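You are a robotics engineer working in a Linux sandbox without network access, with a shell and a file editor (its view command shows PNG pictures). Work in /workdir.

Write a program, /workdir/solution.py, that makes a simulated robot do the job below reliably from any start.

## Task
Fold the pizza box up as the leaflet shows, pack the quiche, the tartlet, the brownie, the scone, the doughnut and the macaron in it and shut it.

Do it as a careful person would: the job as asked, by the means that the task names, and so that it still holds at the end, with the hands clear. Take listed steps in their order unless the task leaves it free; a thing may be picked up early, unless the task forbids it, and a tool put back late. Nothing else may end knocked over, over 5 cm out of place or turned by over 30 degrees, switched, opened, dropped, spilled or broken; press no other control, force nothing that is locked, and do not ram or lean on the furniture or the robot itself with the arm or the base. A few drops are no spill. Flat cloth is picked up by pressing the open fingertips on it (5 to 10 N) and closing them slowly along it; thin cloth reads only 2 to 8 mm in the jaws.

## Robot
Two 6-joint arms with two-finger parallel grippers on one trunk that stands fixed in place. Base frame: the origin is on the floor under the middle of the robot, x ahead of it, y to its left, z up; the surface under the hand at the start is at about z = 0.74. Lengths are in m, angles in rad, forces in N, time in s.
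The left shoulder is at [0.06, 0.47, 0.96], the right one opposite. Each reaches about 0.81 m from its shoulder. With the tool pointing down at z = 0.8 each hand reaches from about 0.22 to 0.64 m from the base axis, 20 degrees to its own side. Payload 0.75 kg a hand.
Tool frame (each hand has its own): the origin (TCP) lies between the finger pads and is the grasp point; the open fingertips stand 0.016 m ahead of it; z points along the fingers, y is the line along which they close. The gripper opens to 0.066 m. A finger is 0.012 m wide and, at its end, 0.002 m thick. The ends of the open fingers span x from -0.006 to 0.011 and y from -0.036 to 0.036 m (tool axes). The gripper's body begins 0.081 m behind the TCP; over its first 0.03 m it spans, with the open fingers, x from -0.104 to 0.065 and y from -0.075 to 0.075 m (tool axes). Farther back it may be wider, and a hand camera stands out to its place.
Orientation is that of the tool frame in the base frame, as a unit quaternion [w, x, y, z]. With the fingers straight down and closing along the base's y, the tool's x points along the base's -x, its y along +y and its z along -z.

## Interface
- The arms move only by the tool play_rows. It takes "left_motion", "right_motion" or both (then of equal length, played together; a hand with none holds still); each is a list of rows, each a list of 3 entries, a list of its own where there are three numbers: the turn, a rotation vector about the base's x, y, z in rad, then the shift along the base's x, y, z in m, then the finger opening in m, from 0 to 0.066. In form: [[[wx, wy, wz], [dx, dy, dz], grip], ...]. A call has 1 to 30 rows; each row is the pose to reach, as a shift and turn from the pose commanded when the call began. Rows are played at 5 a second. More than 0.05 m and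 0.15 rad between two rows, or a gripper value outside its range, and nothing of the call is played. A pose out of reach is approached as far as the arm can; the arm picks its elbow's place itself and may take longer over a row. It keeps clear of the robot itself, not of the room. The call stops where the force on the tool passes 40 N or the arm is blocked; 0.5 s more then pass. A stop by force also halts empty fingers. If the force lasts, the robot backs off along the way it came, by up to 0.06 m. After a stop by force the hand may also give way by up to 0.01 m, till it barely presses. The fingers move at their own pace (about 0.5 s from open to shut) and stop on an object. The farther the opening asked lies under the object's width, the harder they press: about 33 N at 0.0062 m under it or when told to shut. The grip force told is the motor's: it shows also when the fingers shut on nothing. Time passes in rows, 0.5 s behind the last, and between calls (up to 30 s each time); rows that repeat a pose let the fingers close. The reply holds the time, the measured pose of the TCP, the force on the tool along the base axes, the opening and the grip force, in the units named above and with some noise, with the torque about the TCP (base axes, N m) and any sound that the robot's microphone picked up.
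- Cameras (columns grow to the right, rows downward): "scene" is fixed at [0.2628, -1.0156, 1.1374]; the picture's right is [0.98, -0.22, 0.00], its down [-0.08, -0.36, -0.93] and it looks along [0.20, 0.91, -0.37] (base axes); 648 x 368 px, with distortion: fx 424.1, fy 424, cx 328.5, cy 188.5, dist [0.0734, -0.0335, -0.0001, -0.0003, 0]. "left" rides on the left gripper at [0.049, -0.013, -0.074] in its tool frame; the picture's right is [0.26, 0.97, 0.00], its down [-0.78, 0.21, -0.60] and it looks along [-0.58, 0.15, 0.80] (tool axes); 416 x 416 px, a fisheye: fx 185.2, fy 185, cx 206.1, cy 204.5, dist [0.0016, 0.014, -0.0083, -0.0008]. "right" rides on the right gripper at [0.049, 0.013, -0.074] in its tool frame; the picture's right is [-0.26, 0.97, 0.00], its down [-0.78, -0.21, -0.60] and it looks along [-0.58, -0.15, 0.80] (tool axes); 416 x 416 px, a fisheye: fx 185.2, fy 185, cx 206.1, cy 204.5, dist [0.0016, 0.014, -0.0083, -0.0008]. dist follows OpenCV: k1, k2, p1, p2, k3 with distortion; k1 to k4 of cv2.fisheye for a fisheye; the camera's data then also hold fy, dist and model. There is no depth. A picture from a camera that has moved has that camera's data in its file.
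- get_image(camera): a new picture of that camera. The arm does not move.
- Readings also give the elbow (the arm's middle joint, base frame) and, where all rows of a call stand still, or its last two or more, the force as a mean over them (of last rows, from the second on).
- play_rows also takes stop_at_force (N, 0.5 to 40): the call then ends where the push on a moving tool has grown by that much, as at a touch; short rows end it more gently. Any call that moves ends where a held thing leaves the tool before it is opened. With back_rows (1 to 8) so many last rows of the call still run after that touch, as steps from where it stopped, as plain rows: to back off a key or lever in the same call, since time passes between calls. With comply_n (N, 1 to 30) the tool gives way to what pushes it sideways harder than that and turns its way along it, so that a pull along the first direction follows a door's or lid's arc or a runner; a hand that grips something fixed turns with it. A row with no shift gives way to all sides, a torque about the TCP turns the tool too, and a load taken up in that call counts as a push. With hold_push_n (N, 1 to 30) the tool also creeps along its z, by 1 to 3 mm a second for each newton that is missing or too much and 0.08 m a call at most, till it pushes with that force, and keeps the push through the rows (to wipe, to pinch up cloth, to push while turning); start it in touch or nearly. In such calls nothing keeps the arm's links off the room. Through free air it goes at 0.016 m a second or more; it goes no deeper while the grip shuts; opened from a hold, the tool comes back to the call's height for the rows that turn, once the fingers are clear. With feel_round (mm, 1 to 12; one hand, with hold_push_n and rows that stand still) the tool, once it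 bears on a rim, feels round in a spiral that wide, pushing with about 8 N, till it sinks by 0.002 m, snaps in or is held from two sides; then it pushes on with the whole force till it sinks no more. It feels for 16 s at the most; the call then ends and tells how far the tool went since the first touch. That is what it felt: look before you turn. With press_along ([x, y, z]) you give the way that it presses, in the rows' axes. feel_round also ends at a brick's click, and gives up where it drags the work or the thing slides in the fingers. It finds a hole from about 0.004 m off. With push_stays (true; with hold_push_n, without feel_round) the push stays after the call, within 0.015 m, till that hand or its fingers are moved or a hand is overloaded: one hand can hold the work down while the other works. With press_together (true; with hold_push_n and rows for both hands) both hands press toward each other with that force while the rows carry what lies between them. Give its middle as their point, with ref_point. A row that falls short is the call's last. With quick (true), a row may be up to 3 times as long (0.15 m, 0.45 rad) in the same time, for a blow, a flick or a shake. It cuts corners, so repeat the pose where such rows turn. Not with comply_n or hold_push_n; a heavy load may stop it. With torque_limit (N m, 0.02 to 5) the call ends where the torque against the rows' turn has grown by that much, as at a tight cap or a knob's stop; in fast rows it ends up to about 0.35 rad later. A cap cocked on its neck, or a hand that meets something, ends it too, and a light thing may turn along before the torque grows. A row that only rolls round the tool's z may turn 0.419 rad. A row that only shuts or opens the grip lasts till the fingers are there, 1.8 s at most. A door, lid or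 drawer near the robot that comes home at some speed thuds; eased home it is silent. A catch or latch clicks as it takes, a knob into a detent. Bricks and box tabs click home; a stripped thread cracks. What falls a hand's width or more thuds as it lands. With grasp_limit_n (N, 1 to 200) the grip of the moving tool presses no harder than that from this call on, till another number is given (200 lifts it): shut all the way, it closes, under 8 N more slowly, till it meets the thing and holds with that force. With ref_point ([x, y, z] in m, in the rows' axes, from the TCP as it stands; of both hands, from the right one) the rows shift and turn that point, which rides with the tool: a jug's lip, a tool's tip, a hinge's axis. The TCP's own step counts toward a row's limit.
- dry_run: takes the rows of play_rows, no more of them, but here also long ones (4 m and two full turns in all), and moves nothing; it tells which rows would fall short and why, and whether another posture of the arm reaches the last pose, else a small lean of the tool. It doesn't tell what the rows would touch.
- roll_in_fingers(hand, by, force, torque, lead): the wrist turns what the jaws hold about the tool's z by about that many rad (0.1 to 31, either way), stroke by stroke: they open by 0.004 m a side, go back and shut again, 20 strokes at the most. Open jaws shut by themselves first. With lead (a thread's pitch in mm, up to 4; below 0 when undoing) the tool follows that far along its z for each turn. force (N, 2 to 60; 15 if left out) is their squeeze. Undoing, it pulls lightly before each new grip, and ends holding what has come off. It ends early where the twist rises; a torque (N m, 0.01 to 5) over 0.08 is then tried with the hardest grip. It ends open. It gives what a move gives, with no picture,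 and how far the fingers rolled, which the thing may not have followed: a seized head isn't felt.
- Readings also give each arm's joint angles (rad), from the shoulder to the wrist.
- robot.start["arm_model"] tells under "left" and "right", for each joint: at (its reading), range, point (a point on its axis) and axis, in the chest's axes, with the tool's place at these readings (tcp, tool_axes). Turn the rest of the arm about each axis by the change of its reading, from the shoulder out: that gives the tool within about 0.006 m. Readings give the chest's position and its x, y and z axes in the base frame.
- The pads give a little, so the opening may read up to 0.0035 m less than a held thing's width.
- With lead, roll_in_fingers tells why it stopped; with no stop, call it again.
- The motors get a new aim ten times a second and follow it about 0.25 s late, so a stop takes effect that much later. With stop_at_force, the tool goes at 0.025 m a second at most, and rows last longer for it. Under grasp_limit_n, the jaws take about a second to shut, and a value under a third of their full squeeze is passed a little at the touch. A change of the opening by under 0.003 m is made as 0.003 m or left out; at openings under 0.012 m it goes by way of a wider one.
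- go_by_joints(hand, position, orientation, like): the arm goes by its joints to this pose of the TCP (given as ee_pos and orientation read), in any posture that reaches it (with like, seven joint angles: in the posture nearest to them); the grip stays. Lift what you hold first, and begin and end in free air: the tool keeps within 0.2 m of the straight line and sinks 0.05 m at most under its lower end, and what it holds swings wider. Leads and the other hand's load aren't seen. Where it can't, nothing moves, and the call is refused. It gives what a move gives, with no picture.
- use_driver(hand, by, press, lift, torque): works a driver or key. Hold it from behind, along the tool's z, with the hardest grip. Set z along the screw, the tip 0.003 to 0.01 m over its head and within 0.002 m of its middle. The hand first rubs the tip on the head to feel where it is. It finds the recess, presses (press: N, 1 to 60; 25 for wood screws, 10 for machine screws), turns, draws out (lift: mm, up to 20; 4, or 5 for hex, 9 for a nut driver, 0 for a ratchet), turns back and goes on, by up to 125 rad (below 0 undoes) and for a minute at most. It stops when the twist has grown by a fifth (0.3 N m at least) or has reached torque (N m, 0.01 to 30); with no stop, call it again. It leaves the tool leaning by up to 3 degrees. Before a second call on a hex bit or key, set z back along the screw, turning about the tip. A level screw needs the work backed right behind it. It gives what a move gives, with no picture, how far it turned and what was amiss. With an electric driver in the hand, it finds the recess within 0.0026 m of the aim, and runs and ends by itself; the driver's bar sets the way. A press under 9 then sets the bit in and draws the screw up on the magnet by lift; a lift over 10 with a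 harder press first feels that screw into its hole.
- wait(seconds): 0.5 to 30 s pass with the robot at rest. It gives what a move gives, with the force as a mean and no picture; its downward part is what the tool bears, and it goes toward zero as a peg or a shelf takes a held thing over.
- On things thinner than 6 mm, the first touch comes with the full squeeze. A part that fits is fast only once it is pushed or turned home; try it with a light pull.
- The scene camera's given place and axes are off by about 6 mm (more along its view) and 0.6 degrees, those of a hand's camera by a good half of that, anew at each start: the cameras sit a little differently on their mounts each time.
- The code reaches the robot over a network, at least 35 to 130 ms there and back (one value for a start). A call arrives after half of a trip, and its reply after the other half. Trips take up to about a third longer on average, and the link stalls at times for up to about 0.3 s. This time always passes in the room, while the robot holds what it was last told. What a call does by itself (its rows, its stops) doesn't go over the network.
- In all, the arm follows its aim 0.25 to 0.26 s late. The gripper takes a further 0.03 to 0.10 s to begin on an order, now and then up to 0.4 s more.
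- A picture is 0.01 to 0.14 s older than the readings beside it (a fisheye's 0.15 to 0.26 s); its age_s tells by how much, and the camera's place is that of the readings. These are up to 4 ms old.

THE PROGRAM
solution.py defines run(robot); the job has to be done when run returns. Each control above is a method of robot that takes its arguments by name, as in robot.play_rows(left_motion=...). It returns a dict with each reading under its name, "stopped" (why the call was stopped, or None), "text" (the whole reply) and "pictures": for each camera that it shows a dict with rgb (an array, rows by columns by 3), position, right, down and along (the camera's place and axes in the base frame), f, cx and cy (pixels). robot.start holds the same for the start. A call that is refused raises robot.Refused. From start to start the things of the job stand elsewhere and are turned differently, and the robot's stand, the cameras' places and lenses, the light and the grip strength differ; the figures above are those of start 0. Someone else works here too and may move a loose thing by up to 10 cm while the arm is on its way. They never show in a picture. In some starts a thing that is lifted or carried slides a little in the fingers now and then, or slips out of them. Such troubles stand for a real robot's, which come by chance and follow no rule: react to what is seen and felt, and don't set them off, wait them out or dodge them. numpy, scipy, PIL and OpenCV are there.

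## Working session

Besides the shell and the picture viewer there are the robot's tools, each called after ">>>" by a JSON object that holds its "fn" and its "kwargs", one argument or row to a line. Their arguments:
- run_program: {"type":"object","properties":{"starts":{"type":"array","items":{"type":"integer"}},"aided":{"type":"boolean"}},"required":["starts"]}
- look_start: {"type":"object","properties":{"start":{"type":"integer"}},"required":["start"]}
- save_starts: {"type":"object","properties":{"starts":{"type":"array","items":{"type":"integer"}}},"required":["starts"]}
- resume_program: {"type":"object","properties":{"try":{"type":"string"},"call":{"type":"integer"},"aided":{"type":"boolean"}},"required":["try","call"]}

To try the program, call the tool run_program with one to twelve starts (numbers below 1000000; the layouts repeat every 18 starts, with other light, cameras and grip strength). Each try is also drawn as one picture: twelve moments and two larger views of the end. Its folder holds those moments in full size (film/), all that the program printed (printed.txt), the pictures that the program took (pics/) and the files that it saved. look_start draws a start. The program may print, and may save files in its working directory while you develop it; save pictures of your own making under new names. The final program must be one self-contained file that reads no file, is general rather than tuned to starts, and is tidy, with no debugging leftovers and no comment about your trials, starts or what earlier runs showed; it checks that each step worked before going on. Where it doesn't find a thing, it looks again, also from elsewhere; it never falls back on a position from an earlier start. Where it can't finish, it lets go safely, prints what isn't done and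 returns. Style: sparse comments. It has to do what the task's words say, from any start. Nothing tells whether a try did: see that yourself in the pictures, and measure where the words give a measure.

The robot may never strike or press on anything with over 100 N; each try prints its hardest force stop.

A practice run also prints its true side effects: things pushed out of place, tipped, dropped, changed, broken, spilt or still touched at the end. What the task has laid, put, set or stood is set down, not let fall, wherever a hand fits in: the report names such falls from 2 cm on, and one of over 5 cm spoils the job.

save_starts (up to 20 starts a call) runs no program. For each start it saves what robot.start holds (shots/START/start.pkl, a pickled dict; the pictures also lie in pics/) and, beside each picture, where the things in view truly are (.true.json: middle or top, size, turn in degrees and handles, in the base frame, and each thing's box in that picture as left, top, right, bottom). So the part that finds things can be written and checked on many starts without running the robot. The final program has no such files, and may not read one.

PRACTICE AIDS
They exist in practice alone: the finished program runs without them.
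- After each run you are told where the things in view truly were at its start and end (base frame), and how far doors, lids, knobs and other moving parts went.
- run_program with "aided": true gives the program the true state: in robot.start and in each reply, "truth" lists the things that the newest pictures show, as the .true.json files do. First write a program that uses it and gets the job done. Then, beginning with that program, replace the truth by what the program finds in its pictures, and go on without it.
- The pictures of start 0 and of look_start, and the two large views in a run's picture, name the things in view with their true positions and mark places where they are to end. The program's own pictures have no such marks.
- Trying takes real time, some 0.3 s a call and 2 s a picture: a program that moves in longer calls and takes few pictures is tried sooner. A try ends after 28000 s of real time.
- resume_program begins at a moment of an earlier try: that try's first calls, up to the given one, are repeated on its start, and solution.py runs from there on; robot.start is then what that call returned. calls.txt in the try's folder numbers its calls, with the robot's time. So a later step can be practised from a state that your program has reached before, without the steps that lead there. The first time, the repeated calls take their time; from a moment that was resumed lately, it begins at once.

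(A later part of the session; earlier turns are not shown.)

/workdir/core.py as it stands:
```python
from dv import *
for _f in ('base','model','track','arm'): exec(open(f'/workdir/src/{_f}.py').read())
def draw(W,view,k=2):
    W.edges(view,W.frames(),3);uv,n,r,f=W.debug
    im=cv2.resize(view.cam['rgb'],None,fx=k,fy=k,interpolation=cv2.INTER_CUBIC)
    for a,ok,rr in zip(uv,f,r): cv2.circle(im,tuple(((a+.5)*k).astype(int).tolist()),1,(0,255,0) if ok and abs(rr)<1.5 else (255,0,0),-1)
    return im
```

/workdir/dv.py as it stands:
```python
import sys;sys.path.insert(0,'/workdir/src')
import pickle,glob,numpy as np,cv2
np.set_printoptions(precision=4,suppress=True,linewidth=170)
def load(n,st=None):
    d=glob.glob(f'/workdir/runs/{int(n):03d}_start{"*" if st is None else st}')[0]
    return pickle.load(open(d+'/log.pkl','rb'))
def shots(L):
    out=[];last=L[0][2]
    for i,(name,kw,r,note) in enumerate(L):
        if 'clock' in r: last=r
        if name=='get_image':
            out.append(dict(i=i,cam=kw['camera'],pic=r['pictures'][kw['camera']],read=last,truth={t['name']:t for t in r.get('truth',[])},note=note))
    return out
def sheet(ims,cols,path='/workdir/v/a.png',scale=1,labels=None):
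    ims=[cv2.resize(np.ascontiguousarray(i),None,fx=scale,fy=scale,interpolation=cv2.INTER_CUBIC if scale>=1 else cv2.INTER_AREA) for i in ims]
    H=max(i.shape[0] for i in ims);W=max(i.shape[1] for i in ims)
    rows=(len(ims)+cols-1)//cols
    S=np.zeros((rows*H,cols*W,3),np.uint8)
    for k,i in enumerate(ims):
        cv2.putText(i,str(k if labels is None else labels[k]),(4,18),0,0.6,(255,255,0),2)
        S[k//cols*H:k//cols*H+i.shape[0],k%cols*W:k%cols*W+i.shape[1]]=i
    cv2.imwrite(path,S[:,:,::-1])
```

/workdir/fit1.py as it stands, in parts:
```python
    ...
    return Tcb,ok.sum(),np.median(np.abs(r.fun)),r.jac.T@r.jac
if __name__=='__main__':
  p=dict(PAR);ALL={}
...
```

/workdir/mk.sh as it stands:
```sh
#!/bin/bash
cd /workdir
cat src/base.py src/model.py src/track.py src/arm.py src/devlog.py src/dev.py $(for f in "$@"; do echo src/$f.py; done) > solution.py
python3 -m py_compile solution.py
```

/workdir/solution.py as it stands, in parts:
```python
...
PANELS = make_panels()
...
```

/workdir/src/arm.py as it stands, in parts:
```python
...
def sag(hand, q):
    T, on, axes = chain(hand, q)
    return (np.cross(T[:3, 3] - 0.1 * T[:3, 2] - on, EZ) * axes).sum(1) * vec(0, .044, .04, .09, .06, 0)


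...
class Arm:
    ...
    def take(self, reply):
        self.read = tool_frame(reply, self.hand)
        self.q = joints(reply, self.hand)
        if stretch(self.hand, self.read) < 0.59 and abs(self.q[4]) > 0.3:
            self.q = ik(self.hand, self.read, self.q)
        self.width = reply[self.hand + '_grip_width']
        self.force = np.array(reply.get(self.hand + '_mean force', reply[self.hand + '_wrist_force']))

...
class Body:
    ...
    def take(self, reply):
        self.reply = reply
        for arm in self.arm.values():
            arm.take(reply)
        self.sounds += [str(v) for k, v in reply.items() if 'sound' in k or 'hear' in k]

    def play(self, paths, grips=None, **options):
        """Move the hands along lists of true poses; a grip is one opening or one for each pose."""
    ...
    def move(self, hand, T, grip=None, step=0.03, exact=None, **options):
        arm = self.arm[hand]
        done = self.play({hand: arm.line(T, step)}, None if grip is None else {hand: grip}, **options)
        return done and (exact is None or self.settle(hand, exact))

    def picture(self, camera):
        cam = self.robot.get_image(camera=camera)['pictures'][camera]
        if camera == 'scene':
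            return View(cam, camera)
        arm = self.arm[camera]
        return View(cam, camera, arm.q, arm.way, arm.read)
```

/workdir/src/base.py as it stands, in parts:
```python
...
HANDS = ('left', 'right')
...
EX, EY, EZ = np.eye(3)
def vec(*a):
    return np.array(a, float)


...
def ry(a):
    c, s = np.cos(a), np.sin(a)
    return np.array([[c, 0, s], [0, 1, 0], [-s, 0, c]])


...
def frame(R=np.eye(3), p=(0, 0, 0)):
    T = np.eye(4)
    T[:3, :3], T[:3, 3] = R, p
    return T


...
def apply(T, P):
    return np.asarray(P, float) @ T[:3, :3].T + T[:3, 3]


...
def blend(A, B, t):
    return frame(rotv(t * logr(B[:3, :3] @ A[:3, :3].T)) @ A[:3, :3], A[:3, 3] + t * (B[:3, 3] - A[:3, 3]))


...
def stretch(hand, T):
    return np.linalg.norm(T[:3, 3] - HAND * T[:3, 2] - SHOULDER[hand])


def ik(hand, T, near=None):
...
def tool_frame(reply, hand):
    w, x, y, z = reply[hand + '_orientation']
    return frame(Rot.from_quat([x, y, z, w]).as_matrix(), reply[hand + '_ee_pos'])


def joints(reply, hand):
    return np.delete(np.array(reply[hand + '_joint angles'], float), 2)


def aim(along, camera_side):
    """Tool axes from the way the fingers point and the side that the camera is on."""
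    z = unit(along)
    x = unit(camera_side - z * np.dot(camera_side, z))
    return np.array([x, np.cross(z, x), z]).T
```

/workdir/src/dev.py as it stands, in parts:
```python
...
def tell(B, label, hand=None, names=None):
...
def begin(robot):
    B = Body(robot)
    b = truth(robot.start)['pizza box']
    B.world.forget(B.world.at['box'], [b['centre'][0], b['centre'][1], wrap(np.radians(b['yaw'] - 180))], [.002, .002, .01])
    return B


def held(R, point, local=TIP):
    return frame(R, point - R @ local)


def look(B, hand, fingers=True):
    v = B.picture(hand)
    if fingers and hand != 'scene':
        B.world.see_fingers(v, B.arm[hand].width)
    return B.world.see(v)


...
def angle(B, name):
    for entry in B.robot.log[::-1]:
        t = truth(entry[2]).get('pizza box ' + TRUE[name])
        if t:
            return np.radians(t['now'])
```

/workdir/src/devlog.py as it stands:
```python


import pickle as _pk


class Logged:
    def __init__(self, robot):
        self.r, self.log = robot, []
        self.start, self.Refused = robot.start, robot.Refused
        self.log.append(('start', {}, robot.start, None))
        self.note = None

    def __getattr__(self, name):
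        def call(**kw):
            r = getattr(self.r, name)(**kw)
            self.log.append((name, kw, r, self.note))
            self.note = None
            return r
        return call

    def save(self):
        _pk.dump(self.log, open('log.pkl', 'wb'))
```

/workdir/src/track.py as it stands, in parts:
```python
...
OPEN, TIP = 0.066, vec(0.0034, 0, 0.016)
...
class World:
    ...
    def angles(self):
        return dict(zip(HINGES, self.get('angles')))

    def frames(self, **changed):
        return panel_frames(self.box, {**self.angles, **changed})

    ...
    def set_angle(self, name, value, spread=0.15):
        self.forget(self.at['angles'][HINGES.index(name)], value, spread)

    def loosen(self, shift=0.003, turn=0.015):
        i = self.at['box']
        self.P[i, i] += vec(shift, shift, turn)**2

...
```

>>> {"fn": "run_program", "kwargs": {
  "starts": [15],
  "aided": true
}}

```text
start 15: the program ran to its end; ended at 190 s after 122 calls; force stops 0; side effects: none; picture: runs/010_start15/film.png
truly, at the start (base frame, m): pizza box middle [0.385, -0.156, 0.741], turned -178.0 degrees; quiche middle [0.52, 0.246, 0.759], turned 143.0 degrees; pizza box inside top [0.385, -0.158, 0.743], turned -178.0 degrees; tartlet middle [0.454, 0.294, 0.759], turned 143.0 degrees; brownie middle [0.471, 0.18, 0.76], turned 143.0 degrees; scone middle [0.405, 0.229, 0.763], turned 143.0 degrees; doughnut middle [0.422, 0.114, 0.761], turned 143.0 degrees; macaron middle [0.356, 0.163, 0.761], turned 143.0 degrees; pastry board middle [0.438, 0.204, 0.745], turned 143.0 degrees; pizza box right front ear middle [0.26, -0.033, 0.741], turned to -0.0 degrees (shut 90.0, open 0.0); pizza box right side middle [0.263, -0.16, 0.741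], turned to 0.0 degrees (shut 90.0, open 0.0); pizza box front wall middle [0.381, -0.03, 0.741], turned to -0.0 degrees (shut 90.0, open 0.0); pizza box inner wall middle [0.379, 0.027, 0.741], turned to 0.0 degrees (shut 90.0, open 0.0); pizza box wall top middle [0.38, -0.001, 0.741], turned to -0.0 degrees (shut 90.0, open 0.0); pizza box right back ear middle [0.267, -0.286, 0.741], turned to 0.0 degrees (shut 90.0, open 0.0); pizza box left front ear middle [0.503, -0.026, 0.741], turned to -0.0 degrees (shut 90.0, open 0.0)
truly, at the end (base frame, m): pizza box middle [0.412, -0.155, 0.741], turned -178.0 degrees; quiche middle [0.521, 0.251, 0.759], turned 144.0 degrees; pizza box inside top [0.412, -0.157, 0.743], turned -178.0 degrees; tartlet middle [0.455, 0.299, 0.759], turned 144.0 degrees; brownie middle [0.472, 0.185, 0.76], turned 144.0 degrees; scone middle [0.406, 0.233, 0.763], turned 144.0 degrees; doughnut middle [0.424, 0.119, 0.761], turned 144.0 degrees; macaron middle [0.358, 0.167, 0.761], turned 144.0 degrees; pizza box left side middle [0.534, -0.15, 0.742], turned to 0.1 degrees (shut 90.0, open 0.0); pizza box left front ear middle [0.528, -0.023, 0.742], turned to 0.2 degrees (shut 90.0, open 0.0); pizza box left back ear middle [0.538, -0.276, 0.742], turned to 0.3 degrees (shut 90.0, open 0.0); pizza box front wall middle [0.407, -0.029, 0.742], turned to 0.1 degrees (shut 90.0, open 0.0); pizza box back wall middle [0.417, -0.282, 0.741], turned to 0.0 degrees (shut 90.0, open 0.0); pizza box wall top middle [0.406, 0.0, 0.742], turned to 0.1 degrees (shut 90.0, open 0.0); pizza box right side middle [0.295, -0.16, 0.757], turned to 37.0 degrees (shut 90.0, open 0.0); pizza box inner wall middle [0.404, 0.028, 0.742], turned to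 0.0 degrees (shut 90.0, open 0.0)
truly, parts that move: pizza box right front ear turns from 90 (shut) to 0 (open) degrees: -0 at the start, -0 to -0 on the way, 0 at the end; pizza box right side turns from 90 (shut) to 0 (open) degrees: 0 at the start, 0 to 93.7 on the way, 37 at the end; pizza box front wall turns from 90 (shut) to 0 (open) degrees: -0 at the start, -0 to 0.4 on the way, 0.1 at the end; pizza box inner wall turns from 90 (shut) to 0 (open) degrees: 0 at the start, 0 to 0 on the way, 0 at the end; pizza box wall top turns from 90 (shut) to 0 (open) degrees: -0 at the start, -0 to 0.1 on the way, 0.1 at the end; pizza box right back ear turns from 90 (shut) to 0 (open) degrees: 0 at the start, 0 to 0.1 on the way, 0.1 at the end; pizza box left front ear turns from 90 (shut) to 0 (open) degrees: -0 at the start, -0 to 0.2 on the way, 0.2 at the end; pizza box back wall turns from 90 (shut) to 0 (open) degrees: -0 at the start, -0 to 0.2 on the way, 0 at the end
 w0.0 g7 F[4. 1. 5.]
56 roll 1.0: side-=37 box(432,-157,741,1,t0) r tip(103.4,0.1,5.0) w0.0 g7 F[-2. -4. 20.]
59 off: side-=37 box(421,-159,741,2,t0) r tip(120.9,3.9,70.2) w66.0 g0 F[-4. -2.  0.]
73 press: box(423,-158,741,2,t0) r tip(125.0,2.3,0.8) w61.4 g2 F[-4. -3. 13.]
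74 close: box(425,-156,741,2,t0) r tip(127.5,1.1,1.8) w51.2 g6 F[7. 3. 4.]
75 roll 0.3: side-=37 box(426,-156,741,1,t0) r tip(121.0,0.4,6.3) w24.1 g0 F[-0.  1. -0.]
76 roll 0.6: side-=37 box(421,-156,741,2,t0) r tip(107.3,-2.0,1.9) w0.0 g9 F[ 1. -1.  1.]
77 roll 1.0: side-=37 box(418,-157,741,2,t0) r tip(102.9,-2.4,5.0) w0.0 g10 F[-0. -2. 17.]
80 off: box(410,-159,741,3,t0) r tip(123.2,0.7,71.8) w65.6 g0 F[-5. -3.  1.]
93 press: side-=37 box(410,-159,741,3,t0) r tip(124.1,0.6,2.4) w56.9 g0 F[-10.  -8.  21.]
94 close: side-=37 box(414,-157,741,3,t0) r tip(127.3,3.2,2.1) w51.7 g6 F[5. 2. 7.]
95 roll 0.3: side-=37 box(416,-156,741,2,t0) r tip(121.0,3.1,7.1) w33.2 g0 F[-0. -0.  3.]
96 roll 0.6: side-=37 box(416,-156,741,2,t0) r tip(111.6,1.3,4.4) w9.3 g0 F[2. 2. 4.]
97 roll 1.0: side-=37 box(414,-157,741,2,t0) r tip(105.2,-1.2,4.9) w0.0 g18 F[ 0. -2. 18.]
100 off: box(406,-159,741,3,t0) r tip(121.5,1.9,68.5) w66.0 g0 F[-4. -2.  0.]
106 press: side-=37 box(409,-156,741,3,t0) r tip(117.2,0.8,3.1) w66.0 g0 F[-6. -5. 15.]
107 slide 45: side-=37 box(412,-155,741,2,t0) r tip(116.6,-0.1,8.1) w56.6 g0 F[2. 1. 6.]
108 slide 60: side-=37 box(413,-155,741,2,t0) r tip(114.1,-0.4,7.7) w49.2 g0 F[2. 2. 7.]
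109 slide 90: side-=37 box(415,-155,741,2,t0) r tip(106.1,-0.8,5.3) w27.1 g0 F[4. 2. 4.]
110 slide 110: side-=37 box(416,-155,741,2,t0) r tip(101.4,-1.7,6.7) w19.6 g0 F[3. 1. 4.]
111 slide 130: side-=37 box(416,-155,741,2,t0) r tip(98.3,-1.0,9.1) w14.9 g0 F[-0.  0. 12.]
112 draw: side-=37 box(409,-159,742,2,t0) r tip(73.4,-5.7,19.3) w12.6 g0 F[ 1.  2. -1.]
113 clear: side-=37 box(409,-159,742,2,t0) r tip(52.8,-1.0,20.8) w45.5 g0 F[-2. -1.  0.]
114 down 150: side-=37 box(409,-159,742,2,t0) r tip(45.5,-3.6,13.5) w45.5 g0 F[ 3.  2. -1.]
115 down 165: side-=37 box(409,-159,741,2,t0) r tip(40.8,-3.5,6.3) w45.5 g0 F[ 0. -1.  2.]
116 down 180: side-=37 box(409,-158,741,2,t0) r tip(42.0,-2.7,6.0) w46.1 g1 F[-4. -4. 18.]
117 down 190: side-=37 box(411,-157,741,2,t0) r tip(42.0,-2.2,4.8) w46.3 g2 F[-7. -7. 22.]
119 back: side-=37 box(412,-155,741,2,t0) r tip(85.2,-0.0,33.0) w45.5 g0 F[-3. -2.  0.]
120 off: side-=37 box(412,-155,741,2,t0) r tip(79.8,0.0,86.7) w66.0 g0 F[ 1. -1. -1.]
(np.int64(120), np.int64(122))
```

```bash
cd /workdir && head -32 runs/010_start15/printed.txt; python3 -c "
from dv import *
S=shots(load(10))
S=S[:12]
sheet([s['pic']['rgb'][:,:416] for s in S],4,scale=0.9,labels=[s['i'] for s in S])
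"
```

```text
11 press: box(386,-155,741,1,t0) r tip(-123.0,0.4,0.5) w59.3 g0 F[ -6. -10.  29.]
12 close: box(388,-152,741,1,t0) r tip(-119.3,4.5,-0.1) w51.7 g7 F[-7. -8. 26.]
13 roll 0.3: side-=21 box(388,-152,741,1,t0) r tip(-116.4,4.7,8.5) w50.9 g5 F[-6. -7. 22.]
14 roll 0.6: side-=36 box(388,-152,741,1,t0) r tip(-114.0,5.4,14.8) w49.2 g5 F[-4. -5. 17.]
15 roll 1.0: side-=55 box(388,-152,741,1,t0) r tip(-109.3,6.0,21.0) w46.6 g7 F[-4. -3. 14.]
18 off: side-=24 box(391,-153,741,1,t0) r tip(-123.9,1.7,72.1) w66.0 g0 F[ 2.  2. -1.]
24 press: side-=24 box(393,-151,741,1,t0) r tip(-112.7,1.5,1.2) w64.7 g0 F[-7. -9. 24.]
25 slide 45: side-=33 box(393,-151,741,1,t0) r tip(-107.5,3.2,6.0) w59.1 g8 F[-6. -7. 20.]
26 slide 60: side-=38 box(396,-150,741,1,t0) r tip(-106.4,4.4,7.5) w53.2 g10 F[-6. -7. 22.]
27 slide 90: side-=39 box(408,-147,741,0,t0) r tip(-100.5,9.5,7.9) w42.3 g19 F[-10.  -6.  23.]
28 slide 110: side-=53 box(408,-147,741,0,t0) r tip(-97.8,9.7,12.4) w42.3 g18 F[-8. -5. 25.]
29 slide 130: side-=68 box(408,-147,741,0,t0) r tip(-93.3,10.2,17.7) w41.3 g16 F[-8. -6. 27.]
30 draw: side-=94 box(420,-147,741,1,t0) r tip(-70.2,10.0,30.6) w16.2 g12 F[-1.  3. 12.]
31 clear: side-=45 box(450,-152,741,1,t0) r tip(-51.0,-0.2,23.8) w45.2 g0 F[ 2.  1. -2.]
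32 down 150: side-=43 box(462,-153,741,-1,t0) r tip(-43.5,1.4,17.7) w45.2 g0 F[-2. -1.  1.]
33 down 165: side-=39 box(468,-154,742,-2,t0) r tip(-39.7,1.8,9.8) w45.3 g1 F[-3. -1.  2.]
34 down 180: side-=36 box(471,-154,741,-2,t0) r tip(-37.1,2.0,4.2) w45.0 g0 F[-4. -4. 10.]
35 down 190: side-=37 box(472,-153,741,-2,t0) r tip(-34.5,3.0,4.3) w44.7 g0 F[-6. -7. 19.]
36 back: side-=37 box(472,-154,741,-2,t0) r tip(-84.3,-0.9,34.2) w45.1 g0 F[ 1.  2. -1.]
37 off: side-=37 box(475,-154,742,-2,t0) r tip(-79.5,-1.7,88.5) w66.0 g0 F[ 3.  2. -1.]
(np.int64(14), np.int64(106))
52 press: side-=37 box(478,-150,741,-2,t0) r tip(125.6,4.6,3.4) w58.7 g0 F[-7. -5. 16.]
53 close: side-=37 box(455,-154,741,-1,t0) r tip(129.2,3.2,2.3) w0.0 g6 F[6. 2. 6.]
54 roll 0.3: side-=37 box(434,-157,741,0,t0) r tip(104.3,0.7,1.9) w0.0 g6 F[5. 0. 5.]
55 roll 0.6: side-=37 box(432,-157,741,0,t0) r tip(103.3,-0.9,1.7) w0.0 g7 F[4. 1. 5.]
56 roll 1.0: side-=37 box(432,-157,741,1,t0) r tip(103.4,0.1,5.0) w0.0 g7 F[-2. -4. 20.]
59 off: side-=37 box(421,-159,741,2,t0) r tip(120.9,3.9,70.2) w66.0 g0 F[-4. -2.  0.]
73 press: box(423,-158,741,2,t0) r tip(125.0,2.3,0.8) w61.4 g2 F[-4. -3. 13.]
74 close: box(425,-156,741,2,t0) r tip(127.5,1.1,1.8) w51.2 g6 F[7. 3. 4.]
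75 roll 0.3: side-=37 box(426,-156,741,1,t0) r tip(121.0,0.4,6.3) w24.1 g0 F[-0.  1. -0.]
76 roll 0.6: side-=37 box(421,-156,741,2,t0) r tip(107.3,-2.0,1.9) w0.0 g9 F[ 1. -1.  1.]
77 roll 1.0: side-=37 box(418,-157,741,2,t0) r tip(102.9,-2.4,5.0) w0.0 g10 F[-0. -2. 17.]
```

View /workdir/v/a.png

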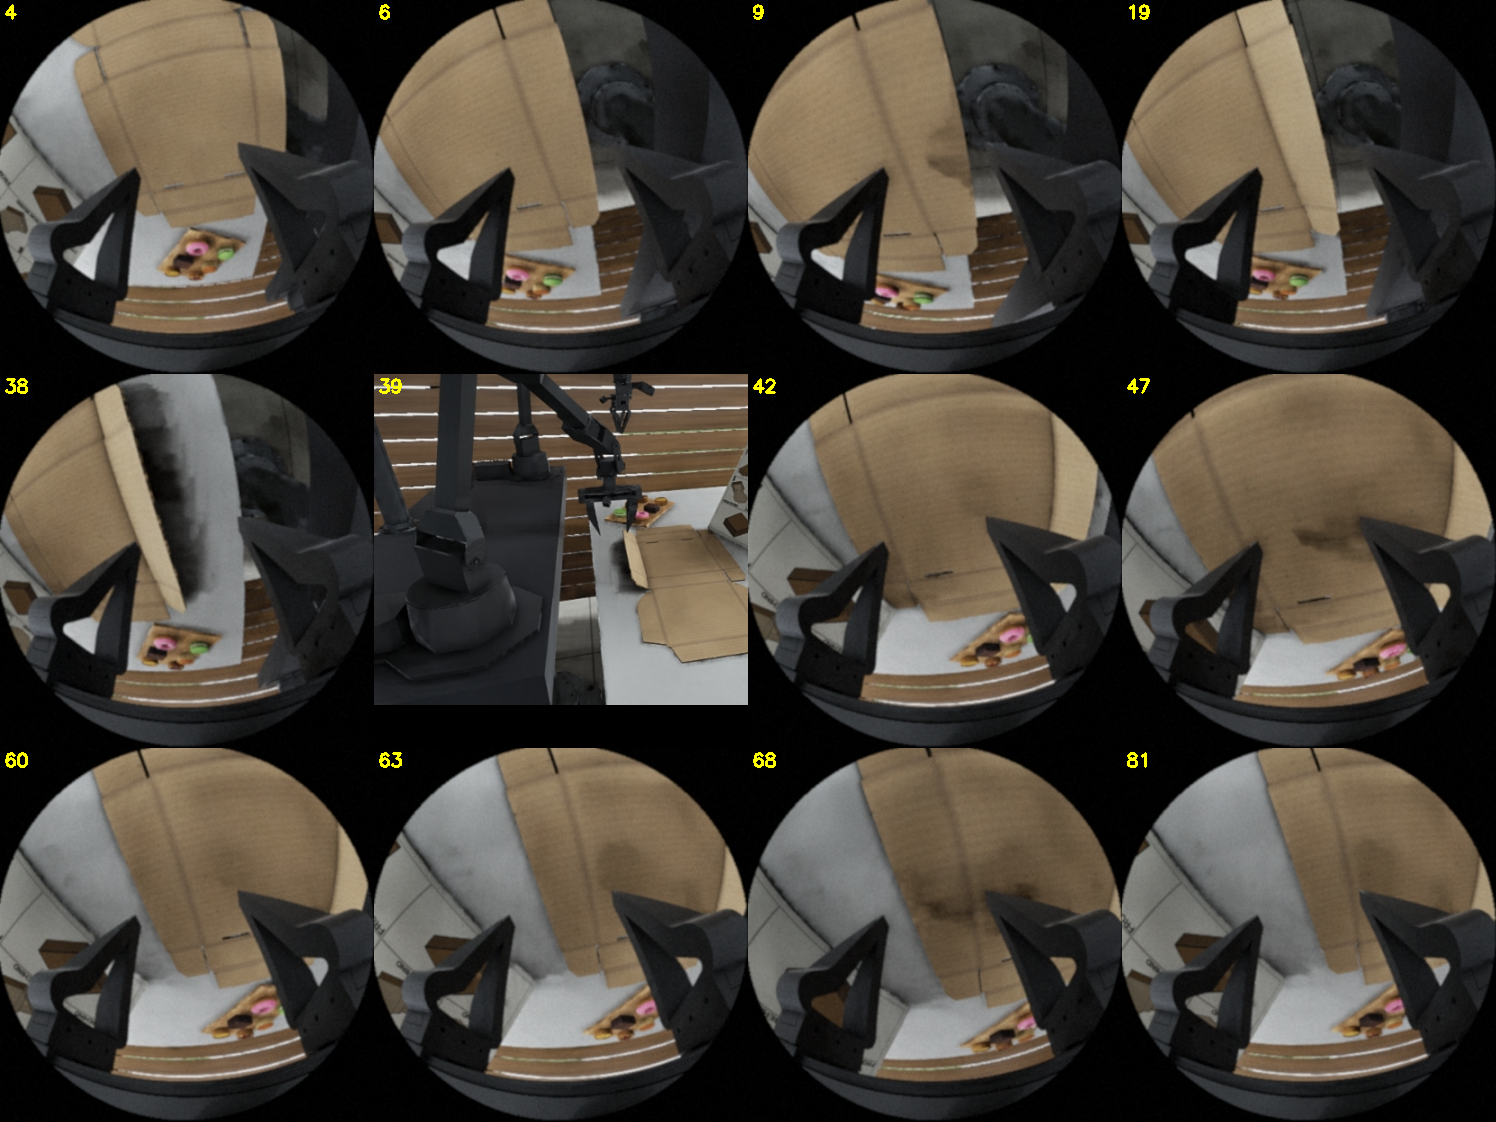

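```bash
cd /workdir && cat > src/exp8.py <<'EOF'


def crease(W, name, s=0.0, **changed):
    parent, at, way, _ = PANELS[name]
    x = vec(*way, 0)
    along = np.abs(np.cross(x, EZ))
    return W.frames(**changed)[parent] @ frame(np.array([x, np.cross(EZ, x), EZ]).T, vec(*at, 0) + s * along)


def finger(F, c, side, x, z, phi, w):
    """side -1: inner finger, +1: outer finger; the inner corner of its tip at (x, z)"""
    return F @ held(ry(-phi) @ aim(-EZ, c * EY), vec(x, 0, z), TIP + side * c * w / 2 * EY)


def after(B, h, name):
    W = B.world
    W.loosen(); W.set_angle(name, angle(B, name), .03); n = look(B, h); tell(B, f'off {n[0]}/{n[1]}', h)


def lift(B, h, name, s, cam, L=.0496, a=.002, top=.9, squeeze=7, depth=.009):
    W = B.world; arm = B.arm[h]
    F = crease(W, name, s); c = np.sign(F[:3, 1] @ cam)
    B.move(h, finger(F, c, -1, -a - .004, .07, 0, OPEN), grip=OPEN)
    B.move(h, finger(F, c, -1, -a - .004, .025, -.05, OPEN), exact=.001); look(B, h)
    F = crease(W, name, s)
    w = a + L * np.cos(W.angles[name]); w0 = w + .008
    B.move(h, finger(F, c, -1, -a, .008, -.06, w0), grip=w0, exact=.001)
    B.move(h, finger(F, c, -1, -a, -depth, -.06, w0), step=.004); tell(B, 'press', h)
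    B.play({h: [finger(F, c, -1, -a, -depth, -.06, x) for x in np.linspace(w0, w, 6)]}, {h: 0.0}, grasp_limit_n=squeeze); tell(B, 'close', h)
    B.move(h, finger(F, c, -1, -a, -depth, top, arm.width - .003)); tell(B, f'roll', h)
    w = arm.width
    B.play({h: [finger(F, c, -1, -a - .002, z, top, w) for z in (0, .006)] + [finger(F, c, -1, -a - .004, .008, top, .062)] * 2}, {h: [0, 0, .062, .062]})
    B.move(h, finger(F, c, -1, -a - .02, .03, top, OPEN), grip=OPEN)
    B.move(h, finger(F, c, -1, -a - .004, .07, 0, OPEN))
    after(B, h, name)


def push(B, h, name, s, cam, L=.0496, depth=.008, want=np.radians(180), hold=0):
    W = B.world; arm = B.arm[h]
    F = crease(W, name, s); c = np.sign(F[:3, 1] @ cam)
    t0 = W.angles[name]
    a = min(.060 - L * np.cos(t0), L + .004)
    top = min(.87, np.arcsin(min(1, .026 / a)))
    end = min(want, top + np.arccos(max(-1, (.003 - a * np.cos(top)) / L)))
    print('a', a, 'top', top, 'end', np.degrees(end))
    B.move(h, finger(F, c, -1, -a, .06, 0, OPEN), grip=OPEN)
    B.move(h, finger(F, c, -1, -a, .008, 0, OPEN), exact=.001)
    B.move(h, finger(F, c, -1, -a, -depth, 0, OPEN), step=.004); tell(B, 'press', h)
    def at(th, depth=depth):
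        phi = np.clip(.65 * (th - t0 - .25), 0, top)
        w = a * np.cos(phi) + L * np.cos(th - phi) + .0015 if th - phi < np.pi / 2 else (.0015 + a * np.sin(th)) / np.sin(th - phi)
        return finger(F, c, -1, -a, -depth, phi, w), w
    last = t0
    for th in np.linspace(t0, end, 5)[1:]:
        P = [at(t) for t in np.linspace(last, th, 6)]; last = th
        B.play({h: [p for p, w in P]}, {h: [w for p, w in P]}, grasp_limit_n=8 if th < 1.4 else 20); tell(B, f'slide {np.degrees(th):.0f}', h)
    if hold: B.take(B.robot.wait(seconds=hold))
    P = [at(t, d) for t, d in zip(np.linspace(end, t0, 18), np.linspace(depth, -.008, 18))]
    B.play({h: [p for p, w in P]}, {h: [P[0][1]] + [w for p, w in P[:-1]]})
    B.move(h, finger(F, c, -1, -a, .07, 0, OPEN), grip=OPEN)
    after(B, h, name)


def job(robot):
    B = begin(robot); W = B.world; h = 'right'
    B.move(h, W.box @ held(aim(-EZ, -EY), vec(0, -.02, .14)), exact=.001); look(B, h)
    for name, hold in (('side-', 0), ('side+', 20)):
        for k in range(3):
            lift(B, h, name, 0, -EY)
            if W.angles[name] > .55: break
        for k in range(2):
            push(B, h, name, 0, -EY, hold=hold * k)
        B.picture('scene')
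EOF
./mk.sh exp8
```

```text
(no output)
```

>>> {"fn": "run_program", "kwargs": {
  "starts": [15],
  "aided": true
}}

```text
start 15: the program ran to its end; ended at 225 s after 136 calls; force stops 0; side effects: none; picture: runs/011_start15/film.png
truly, at the start (base frame, m): pizza box middle [0.385, -0.156, 0.741], turned -178.0 degrees; quiche middle [0.52, 0.246, 0.759], turned 143.0 degrees; pizza box inside top [0.385, -0.158, 0.743], turned -178.0 degrees; tartlet middle [0.454, 0.294, 0.759], turned 143.0 degrees; brownie middle [0.471, 0.18, 0.76], turned 143.0 degrees; scone middle [0.405, 0.229, 0.763], turned 143.0 degrees; doughnut middle [0.422, 0.114, 0.761], turned 143.0 degrees; macaron middle [0.356, 0.163, 0.761], turned 143.0 degrees; pastry board middle [0.438, 0.204, 0.745], turned 143.0 degrees; pizza box right front ear middle [0.26, -0.033, 0.741], turned to -0.0 degrees (shut 90.0, open 0.0); pizza box right side middle [0.263, -0.16, 0.741], turned to 0.0 degrees (shut 90.0, open 0.0); pizza box front wall middle [0.381, -0.03, 0.741], turned to -0.0 degrees (shut 90.0, open 0.0); pizza box inner wall middle [0.379, 0.027, 0.741], turned to 0.0 degrees (shut 90.0, open 0.0); pizza box wall top middle [0.38, -0.001, 0.741], turned to -0.0 degrees (shut 90.0, open 0.0); pizza box right back ear middle [0.267, -0.286, 0.741], turned to 0.0 degrees (shut 90.0, open 0.0); pizza box left front ear middle [0.503, -0.026, 0.741], turned to -0.0 degrees (shut 90.0, open 0.0)
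truly, at the end (base frame, m): pizza box middle [0.399, -0.154, 0.741], turned -174.0 degrees; quiche middle [0.521, 0.25, 0.759], turned 144.0 degrees; pizza box inside top [0.399, -0.155, 0.743], turned -174.0 degrees; tartlet middle [0.454, 0.299, 0.759], turned 144.0 degrees; brownie middle [0.472, 0.184, 0.76], turned 144.0 degrees; scone middle [0.406, 0.233, 0.763], turned 144.0 degrees; doughnut middle [0.424, 0.118, 0.761], turned 144.0 degrees; macaron middle [0.358, 0.167, 0.761], turned 144.0 degrees; pizza box left side middle [0.52, -0.141, 0.742], turned to 0.1 degrees (shut 90.0, open 0.0); pizza box left front ear middle [0.506, -0.014, 0.742], turned to 0.3 degrees (shut 90.0, open 0.0); pizza box left back ear middle [0.533, -0.266, 0.742], turned to 0.3 degrees (shut 90.0, open 0.0); pizza box front wall middle [0.385, -0.028, 0.742], turned to 0.0 degrees (shut 90.0, open 0.0); pizza box back wall middle [0.412, -0.28, 0.741], turned to 0.0 degrees (shut 90.0, open 0.0); pizza box wall top middle [0.382, 0.001, 0.742], turned to 0.1 degrees (shut 90.0, open 0.0); pizza box right side middle [0.297, -0.165, 0.766], turned to 76.7 degrees (shut 90.0, open 0.0); pizza box inner wall middle [0.379, 0.028, 0.742], turned to 0.1 degrees (shut 90.0, open 0.0)
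truly, parts that move: pizza box right front ear turns from 90 (shut) to 0 (open) degrees: -0 at the start, -5.1 to -0 on the way, -0.2 at the end; pizza box right side turns from 90 (shut) to 0 (open) degrees: 0 at the start, 0 to 139.3 on the way, 76.7 at the end; pizza box front wall turns from 90 (shut) to 0 (open) degrees: -0 at the start, -0 to 0.3 on the way, 0 at the end; pizza box inner wall turns from 90 (shut) to 0 (open) degrees: 0 at the start, 0 to 0.1 on the way, 0.1 at the end; pizza box wall top turns from 90 (shut) to 0 (open) degrees: -0 at the start, -0.1 to 0.1 on the way, 0.1 at the end; pizza box right back ear turns from 90 (shut) to 0 (open) degrees: 0 at the start, -5.1 to 0.1 on the way, -0.2 at the end; pizza box left front ear turns from 90 (shut) to 0 (open) degrees: -0 at the start, -0 to 0.4 on the way, 0.3 at the end; pizza box back wall turns from 90 (shut) to 0 (open) degrees: -0 at the start, -0 to 0.2 on the way, 0 at the end
-62.5,6.4,12.3) w29.1 g2 F[-3. -4. 12.]
61 slide 166: side-=139 front ear-=-5 back ear-=-5 box(410,-148,741,1,t0) r tip(-63.8,9.0,12.5) w18.8 g8 F[-8. -5. 20.]
64 off 112/116: side-=77 box(416,-150,741,1,t0) r tip(-94.9,-1.3,73.1) w65.5 g0 F[ 1.  0. -1.]
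74 press: box(418,-149,741,1,t0) r tip(128.6,1.6,1.4) w60.3 g2 F[-6. -4. 12.]
75 close: side-=77 box(421,-149,741,1,t0) r tip(129.7,-0.3,1.4) w42.6 g4 F[3. 2. 2.]
76 roll: side-=77 box(419,-148,741,1,t0) r tip(114.7,-1.1,9.5) w0.4 g0 F[-0. -1.  4.]
80 off 82/82: side-=77 box(409,-149,741,2,t0) r tip(131.1,-6.1,69.4) w65.9 g0 F[-5. -2.  1.]
90 press: side-=77 box(409,-149,741,2,t0) r tip(128.1,3.5,0.0) w60.1 g1 F[-4. -4.  6.]
91 close: side-=77 box(405,-151,741,3,t0) r tip(122.6,2.2,0.6) w39.2 g0 F[-2. -2.  1.]
92 roll: side-=77 box(405,-152,741,2,t0) r tip(108.0,-1.5,6.7) w0.0 g2 F[-1. -1.  7.]
96 off 87/89: box(395,-152,741,3,t0) r tip(136.0,2.4,72.4) w65.9 g0 F[-3. -2. -0.]
107 press: side-=77 box(395,-152,741,3,t0) r tip(126.8,1.9,0.4) w58.5 g0 F[-9. -6.  9.]
108 close: side-=77 box(395,-154,741,4,t0) r tip(125.0,2.6,1.0) w39.5 g4 F[2. 2. 3.]
109 roll: side-=77 box(398,-155,742,4,t0) r tip(109.6,-1.9,7.8) w0.0 g11 F[ 0. -0.  0.]
113 off 85/85: side-=77 box(388,-156,741,5,t0) r tip(130.6,1.1,73.4) w66.0 g0 F[-4. -2. -0.]
a 0.010404780521020687 top 0.87 end 144.1361308171377
117 press: side-=77 box(389,-155,741,5,t0) r tip(120.1,-0.3,2.3) w66.0 g0 F[-6. -6. 14.]
118 slide 37: side-=77 box(392,-154,741,4,t0) r tip(118.1,0.3,9.0) w58.0 g0 F[0. 1. 6.]
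119 slide 72: side-=77 box(396,-153,741,5,t0) r tip(113.5,-0.5,18.3) w51.4 g0 F[-1.  2.  6.]
120 slide 108: side-=77 box(397,-153,741,5,t0) r tip(105.3,0.3,15.7) w32.4 g0 F[1. 1. 7.]
121 slide 144: side-=77 box(397,-153,741,5,t0) r tip(100.1,-1.3,7.3) w11.3 g0 F[ 3. -1. 10.]
124 off 92/95: side-=77 box(393,-154,741,5,t0) r tip(114.0,0.6,68.7) w66.0 g0 F[ 0.  0. -2.]
a 0.010403132671105535 top 0.87 end 144.13489992782664
127 press: side-=77 box(394,-153,741,5,t0) r tip(120.2,0.9,2.4) w66.0 g0 F[-8. -7. 15.]
128 slide 37: side-=77 box(397,-153,741,5,t0) r tip(118.5,-0.1,9.3) w59.0 g0 F[ 1. -1.  7.]
129 slide 72: side-=77 box(400,-153,741,6,t0) r tip(113.4,-1.1,18.2) w51.2 g0 F[2. 1. 4.]
130 slide 108: side-=77 box(402,-153,741,6,t0) r tip(105.7,-0.2,15.5) w32.4 g0 F[-1. -2. 10.]
131 slide 144: side-=77 box(402,-154,741,6,t0) r tip(99.9,-3.1,6.5) w7.8 g0 F[ 4.  0. 12.]
135 off 103/104: side-=77 box(399,-154,741,6,t0) r tip(113.0,-0.6,69.0) w65.9 g0 F[-0. -0. -1.]
```

```bash
cd /workdir && cat $(ls -d runs/* | tail -1)/printed.txt | head -32
```

```text
15 press: box(388,-153,741,1,t0) r tip(-123.0,2.1,0.3) w58.7 g0 F[ -9. -13.  32.]
16 close: box(389,-152,741,1,t0) r tip(-118.1,5.0,0.2) w50.0 g6 F[ -8. -10.  27.]
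17 roll: side-=57 box(389,-152,741,1,t0) r tip(-107.1,6.0,21.8) w46.7 g6 F[-2. -3. 18.]
21 off 99/108: side-=25 box(392,-152,741,1,t0) r tip(-130.8,-3.2,69.4) w65.6 g0 F[ 2.  3. -1.]
32 press: side-=25 box(394,-151,741,1,t0) r tip(-117.9,3.1,-0.2) w53.6 g0 F[-8. -8. 26.]
33 close: side-=25 box(394,-151,741,1,t0) r tip(-115.5,4.9,0.1) w51.9 g6 F[ -9. -10.  26.]
34 roll: side-=78 box(395,-151,741,1,t0) r tip(-104.2,5.8,20.0) w40.9 g6 F[ 1.  0. 12.]
38 off 117/130: side-=38 box(398,-153,741,1,t0) r tip(-127.9,0.9,70.5) w66.0 g0 F[ 2.  2. -2.]
a 0.020947439935950184 top 0.87 end 152.07776896427077
44 press: side-=38 box(400,-150,741,1,t0) r tip(-106.6,5.8,2.1) w64.8 g0 F[-7. -7. 22.]
45 slide 67: side-=57 box(401,-150,741,1,t0) r tip(-97.4,7.9,6.4) w49.4 g2 F[-4. -4. 18.]
46 slide 95: side-=86 box(401,-150,741,1,t0) r tip(-90.2,8.1,12.1) w39.5 g0 F[-2. -1. 12.]
47 slide 124: side-=112 box(401,-150,741,1,t0) r tip(-86.6,8.2,12.7) w25.7 g0 F[-5. -2. 12.]
48 slide 152: side-=132 box(402,-151,741,1,t0) r tip(-83.4,9.2,8.1) w9.9 g0 F[-6. -2. 10.]
51 off 100/105: side-=70 box(407,-153,742,1,t0) r tip(-115.8,2.0,72.6) w66.0 g0 F[ 0.  0. -2.]
a 0.04221473173114827 top 0.6635262418936162 end 165.60943101740796
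57 press: side-=70 box(407,-152,741,1,t0) r tip(-85.4,2.3,2.9) w64.8 g0 F[-8. -8. 24.]
58 slide 93: side-=85 box(409,-149,741,1,t0) r tip(-73.7,5.9,4.8) w45.4 g0 F[-5. -6. 18.]
59 slide 117: side-=108 box(409,-149,741,1,t0) r tip(-68.8,6.1,10.1) w39.0 g0 F[-4. -4. 13.]
60 slide 141: side-=130 box(409,-149,741,1,t0) r tip(-62.5,6.4,12.3) w29.1 g2 F[-3. -4. 12.]
61 slide 166: side-=139 front ear-=-5 back ear-=-5 box(410,-148,741,1,t0) r tip(-63.8,9.0,12.5) w18.8 g8 F[-8. -5. 20.]
64 off 112/116: side-=77 box(416,-150,741,1,t0) r tip(-94.9,-1.3,73.1) w65.5 g0 F[ 1.  0. -1.]
74 press: box(418,-149,741,1,t0) r tip(128.6,1.6,1.4) w60.3 g2 F[-6. -4. 12.]
75 close: side-=77 box(421,-149,741,1,t0) r tip(129.7,-0.3,1.4) w42.6 g4 F[3. 2. 2.]
76 roll: side-=77 box(419,-148,741,1,t0) r tip(114.7,-1.1,9.5) w0.4 g0 F[-0. -1.  4.]
80 off 82/82: side-=77 box(409,-149,741,2,t0) r tip(131.1,-6.1,69.4) w65.9 g0 F[-5. -2.  1.]
90 press: side-=77 box(409,-149,741,2,t0) r tip(128.1,3.5,0.0) w60.1 g1 F[-4. -4.  6.]
91 close: side-=77 box(405,-151,741,3,t0) r tip(122.6,2.2,0.6) w39.2 g0 F[-2. -2.  1.]
92 roll: side-=77 box(405,-152,741,2,t0) r tip(108.0,-1.5,6.7) w0.0 g2 F[-1. -1.  7.]
96 off 87/89: box(395,-152,741,3,t0) r tip(136.0,2.4,72.4) w65.9 g0 F[-3. -2. -0.]
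107 press: side-=77 box(395,-152,741,3,t0) r tip(126.8,1.9,0.4) w58.5 g0 F[-9. -6.  9.]
108 close: side-=77 box(395,-154,741,4,t0) r tip(125.0,2.6,1.0) w39.5 g4 F[2. 2. 3.]
```

```bash
cd /workdir && cat > an7.py <<'EOF'
from core import *
L=load(11)
for i in list(range(12,18))+list(range(66,77))+list(range(86,92)):
    name,kw,r,note=L[i]
    if name!='play_rows': print(i,name);continue
    T=tool_frame(r,'right');q=joints(r,'right')
    w=r['right_grip_width']
    print(i,len(kw['right_motion']),q,'%.3f'%stretch('right',T),apply(T,TIP+vec(0,w/2,0)),apply(T,TIP-vec(0,w/2,0)),r['right_wrist_force'],r['right_ft_torque'])
EOF
python3 an7.py
```

```text
12 1 [ 1.026  0.452  2.049 -0.073  0.611 -0.483] 0.364 [ 0.23   -0.1609  0.7462] [ 0.2899 -0.1611  0.7494] [0.4, 1.3, -1.4] [0.0, 0.01, 0.03]
13 1 [ 1.026  0.454  2.049 -0.072  0.614 -0.497] 0.364 [ 0.2291 -0.1621  0.7459] [ 0.289  -0.1616  0.7489] [-0.4, -1.2, 1.3] [0.04, 0.01, -0.04]
14 1 [ 1.026  0.468  2.049 -0.079  0.613 -0.504] 0.364 [ 0.2286 -0.1653  0.7408] [ 0.2886 -0.1639  0.7435] [-0.7, -1.1, 1.7] [-0.03, 0.05, 0.01]
15 5 [ 1.025  0.478  2.039 -0.087  0.593 -0.48 ] 0.367 [ 0.2341 -0.1597  0.7386] [ 0.2927 -0.1596  0.7421] [-8.7, -12.6, 31.5] [-0.37, -0.83, -0.29]
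16 6 [ 1.014  0.483  2.026 -0.086  0.592 -0.487] 0.369 [ 0.2437 -0.1578  0.739 ] [ 0.2936 -0.1578  0.7421] [-8.1, -10.2, 26.9] [-0.2, -0.7, -0.36]
17 10 [ 0.681  0.93   1.351  0.541  1.639 -1.108] 0.508 [ 0.2652 -0.154   0.7839] [ 0.2933 -0.1523  0.7467] [-2.5, -3.4, 18.3] [-0.25, -0.31, -0.09]
66 8 [ 0.588  0.958  0.792  0.016  1.388 -0.993] 0.579 [ 0.5044 -0.1514  0.8142] [ 0.5699 -0.1509  0.8139] [-3.9, -3.4, 0.2] [-0.02, -0.01, 0.01]
67 2 [ 0.583  1.068  0.737  0.054  1.363 -1.011] 0.584 [ 0.5034 -0.1459  0.7695] [ 0.5688 -0.1453  0.7662] [-5.7, -2.3, 0.1] [-0.02, 0.02, -0.04]
68 1 [ 0.578  1.091  0.703  0.038  1.4   -0.993] 0.586 [ 0.5043 -0.1522  0.7665] [ 0.5696 -0.1527  0.7623] [-3.0, -3.0, 0.6] [0.03, -0.03, -0.01]
69 1 [ 0.578  1.079  0.745  0.031  1.372 -0.983] 0.583 [ 0.5025 -0.1553  0.7611] [ 0.5678 -0.1566  0.757 ] [2.4, 1.4, -1.6] [0.02, 0.01, 0.03]
70 1 [ 0.588  1.077  0.709  0.045  1.401 -0.991] 0.586 [ 0.5011 -0.1458  0.7724] [ 0.5665 -0.1458  0.7684] [-1.0, -0.4, -0.8] [-0.04, -0.07, -0.04]
71 get_image
72 1 [ 0.579  1.124  0.681  0.051  1.37  -1.005] 0.588 [ 0.5107 -0.1463  0.7529] [ 0.5701 -0.1463  0.7497] [-5.1, -2.9, 1.0] [-0.02, 0.09, -0.03]
73 1 [ 0.576  1.136  0.667  0.031  1.388 -1.005] 0.589 [ 0.512  -0.1528  0.7497] [ 0.5714 -0.1528  0.7463] [-4.1, -3.1, 1.1] [0.01, 0.02, -0.04]
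74 5 [ 0.574  1.159  0.639  0.031  1.374 -1.009] 0.591 [ 0.5169 -0.1503  0.7437] [ 0.5772 -0.1499  0.7411] [-5.9, -4.0, 11.6] [-0.16, 0.42, 0.03]
75 6 [ 0.574  1.127  0.7    0.037  1.328 -0.997] 0.587 [ 0.5247 -0.15    0.7437] [ 0.5673 -0.1503  0.7424] [3.4, 1.9, 1.8] [-0.05, -0.03, -0.01]
76 10 [ 0.827  0.824  1.684 -1.679  0.646  0.742] 0.445 [ 0.5282 -0.1551  0.7481] [ 0.5285 -0.1551  0.7484] [-0.5, -0.6, 3.6] [0.08, 0.38, 0.08]
86 1 [ 0.588  1.119  0.686  0.052  1.372 -1.019] 0.588 [ 0.5071 -0.1428  0.7545] [ 0.567  -0.1412  0.7512] [-5.3, -3.3, 0.8] [0.0, -0.07, -0.04]
87 1 [ 0.588  1.117  0.728  0.045  1.351 -1.025] 0.585 [ 0.5018 -0.1483  0.7442] [ 0.5614 -0.1464  0.74  ] [3.6, 3.8, 3.5] [0.01, -0.11, -0.03]
88 1 [ 0.59   1.115  0.7    0.045  1.382 -1.012] 0.587 [ 0.5023 -0.1465  0.7531] [ 0.5621 -0.1453  0.7488] [-3.7, -2.3, 0.2] [0.02, -0.01, 0.03]
89 1 [ 0.593  1.124  0.681  0.051  1.375 -1.026] 0.588 [ 0.505  -0.1415  0.7525] [ 0.5649 -0.1394  0.749 ] [-2.1, -2.7, 0.4] [-0.05, 0.04, 0.0]
90 5 [ 0.593  1.138  0.681  0.051  1.349 -1.026] 0.588 [ 0.507  -0.1405  0.7436] [ 0.567  -0.1383  0.7407] [-3.7, -4.1, 5.9] [-0.11, 0.24, -0.02]
91 6 [ 0.595  1.1    0.756  0.054  1.316 -1.016] 0.582 [ 0.5114 -0.1418  0.7443] [ 0.5505 -0.1409  0.7423] [-1.7, -2.1, 0.7] [0.01, 0.01, 0.0]
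```

```bash
cd /workdir && cat an4.py an5.py; cat > an8.py <<'EOF'
from core import *
import matplotlib; matplotlib.use('Agg'); import matplotlib.pyplot as plt
def data(run,st):
    L=load(run,st);out={h:[] for h in HANDS};prev={h:None for h in HANDS}
    last=L[0][2]
    for name,kw,r,note in L[1:]:
        if note:
            h,T=note;q=ik(h,tool_frame(r,h),joints(r,h));c=ik(h,T,q);q0=ik(h,tool_frame(last,h),joints(last,h))
            if name=='play_rows':
                n=len(kw[h+'_motion']);cb=ik(h,blend(prev[h],T,1-1/n),q)
                out[h].append((c,q,q0,c-cb,np.full(6,n)))
            prev[h]=T
        if 'clock' in r:last=r
    return {h:np.array(v) for h,v in out.items()}
if __name__=='__main__':
    fig,ax=plt.subplots(6,6,figsize=(20,15))
    for k,(st,h) in enumerate([(s,h) for s in (0,7,13) for h in HANDS]):
        D=data(5,st)[h];S=np.array([sag(h,q) for q in D[:,1]])
        for j in range(6):
            ax[k,j].scatter(D[:,3,j]*1e3,(D[:,0,j]-D[:,1,j]-S[:,j])*1e3,c=S[:,j] if j in(1,2,3,4) else D[:,4,j],s=9);ax[k,j].grid();ax[k,j].set_xlim(-90,90)
    plt.tight_layout();plt.savefig('v/a.png',dpi=80)
EOF
python3 an8.py
```

```text
from dv import *
from base import *
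exec(open('an2.py').read().split("for st in")[0].split("'rb'))")[1])
for n,st in ((5,0),(5,7),(4,0)):
  L=load(n,st)
  for hh in HANDS:
    X=[];Y=[];G=[];QQ=[]
    for name,kw,r,note in (L[1:] if n==5 else L[-34:]):
        if name=='get_image' or note[0]!=hh: continue
        h,T=note;q=joints(r,h);qc=ik(h,T,q)
        X.append(qc-q);Y.append(-jacobian(h,q).T@np.r_[r[h+'_wrist_force'],r[h+'_ft_torque']]);G.append(lever(h,q))
    if not X: continue
    X,Y,G=map(np.array,(X,Y,G))
    print(n,st,hh,len(X))
    for j in range(6):
        A=np.c_[Y[:,j],np.ones(len(X)),G[:,j]*(n==5)]
        c=np.linalg.lstsq(A,X[:,j],rcond=None)[0]
        print('   j',j,'kp %.0f'%(1/c[0]),'bias,grav',(c[1:]*1e3).round(1),'rms',(np.std(A@c-X[:,j])*1e3).round(1), 'tau sd',Y[:,j].std().round(2))
L=load(5,0)
for k in (3,20,50,90,110,112): 
    r=L[k][2]
    if 'clock' in r: print(r['clock'],r['right_ee_pos'],r['right_joint angles'])
for k in (112,113,114,115,116,117,118,120,130,150,180,210): 
    r=L[k][2]
    if 'clock' in r: print(r['clock'],r['left_ee_pos'],r['left_joint angles'])
from dv import *
from base import *
from scipy.ndimage import map_coordinates
p,S=pickle.load(open('fit1.pkl','rb'))
ims=[]
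for st in (0,7,13):
  for h in HANDS:
    D=[s for s in shots(load(5,st)) if s['cam']==h]
    M=np.mean([inv(tool_frame(s['read'],h))@camera_frame(s['pic']) for s in D],0)
    if st==0: print(h,M)
    im=np.percentile([s['pic']['rgb'] for s in D],60,axis=0).astype(np.uint8)
    k=5;x0,y0=100,125
    big=cv2.resize(im[y0:y0+110,x0:x0+215],None,fx=k,fy=k,interpolation=cv2.INTER_CUBIC)
    big=np.clip(big*1.6,0,255).astype(np.uint8)
    for y in (-0.033,0.033,-0.035,0.035):
      for x in (-0.006,0.006):
        uv=pixels(D[0]['pic'],apply(inv(M),[[x,y,0.016]]))[0]
        cv2.circle(big,tuple(((uv-[x0,y0]+.5)*k).astype(int)),2,(255,0,0),-1)
    ims.append(big)
sheet(ims,2,scale=0.8)Traceback (most recent call last):
  File "/workdir/an8.py", line 2, in <module>
    import matplotlib; matplotlib.use('Agg'); import matplotlib.pyplot as plt
    ^^^^^^^^^^^^^^^^^
ModuleNotFoundError: No module named 'matplotlib'
```

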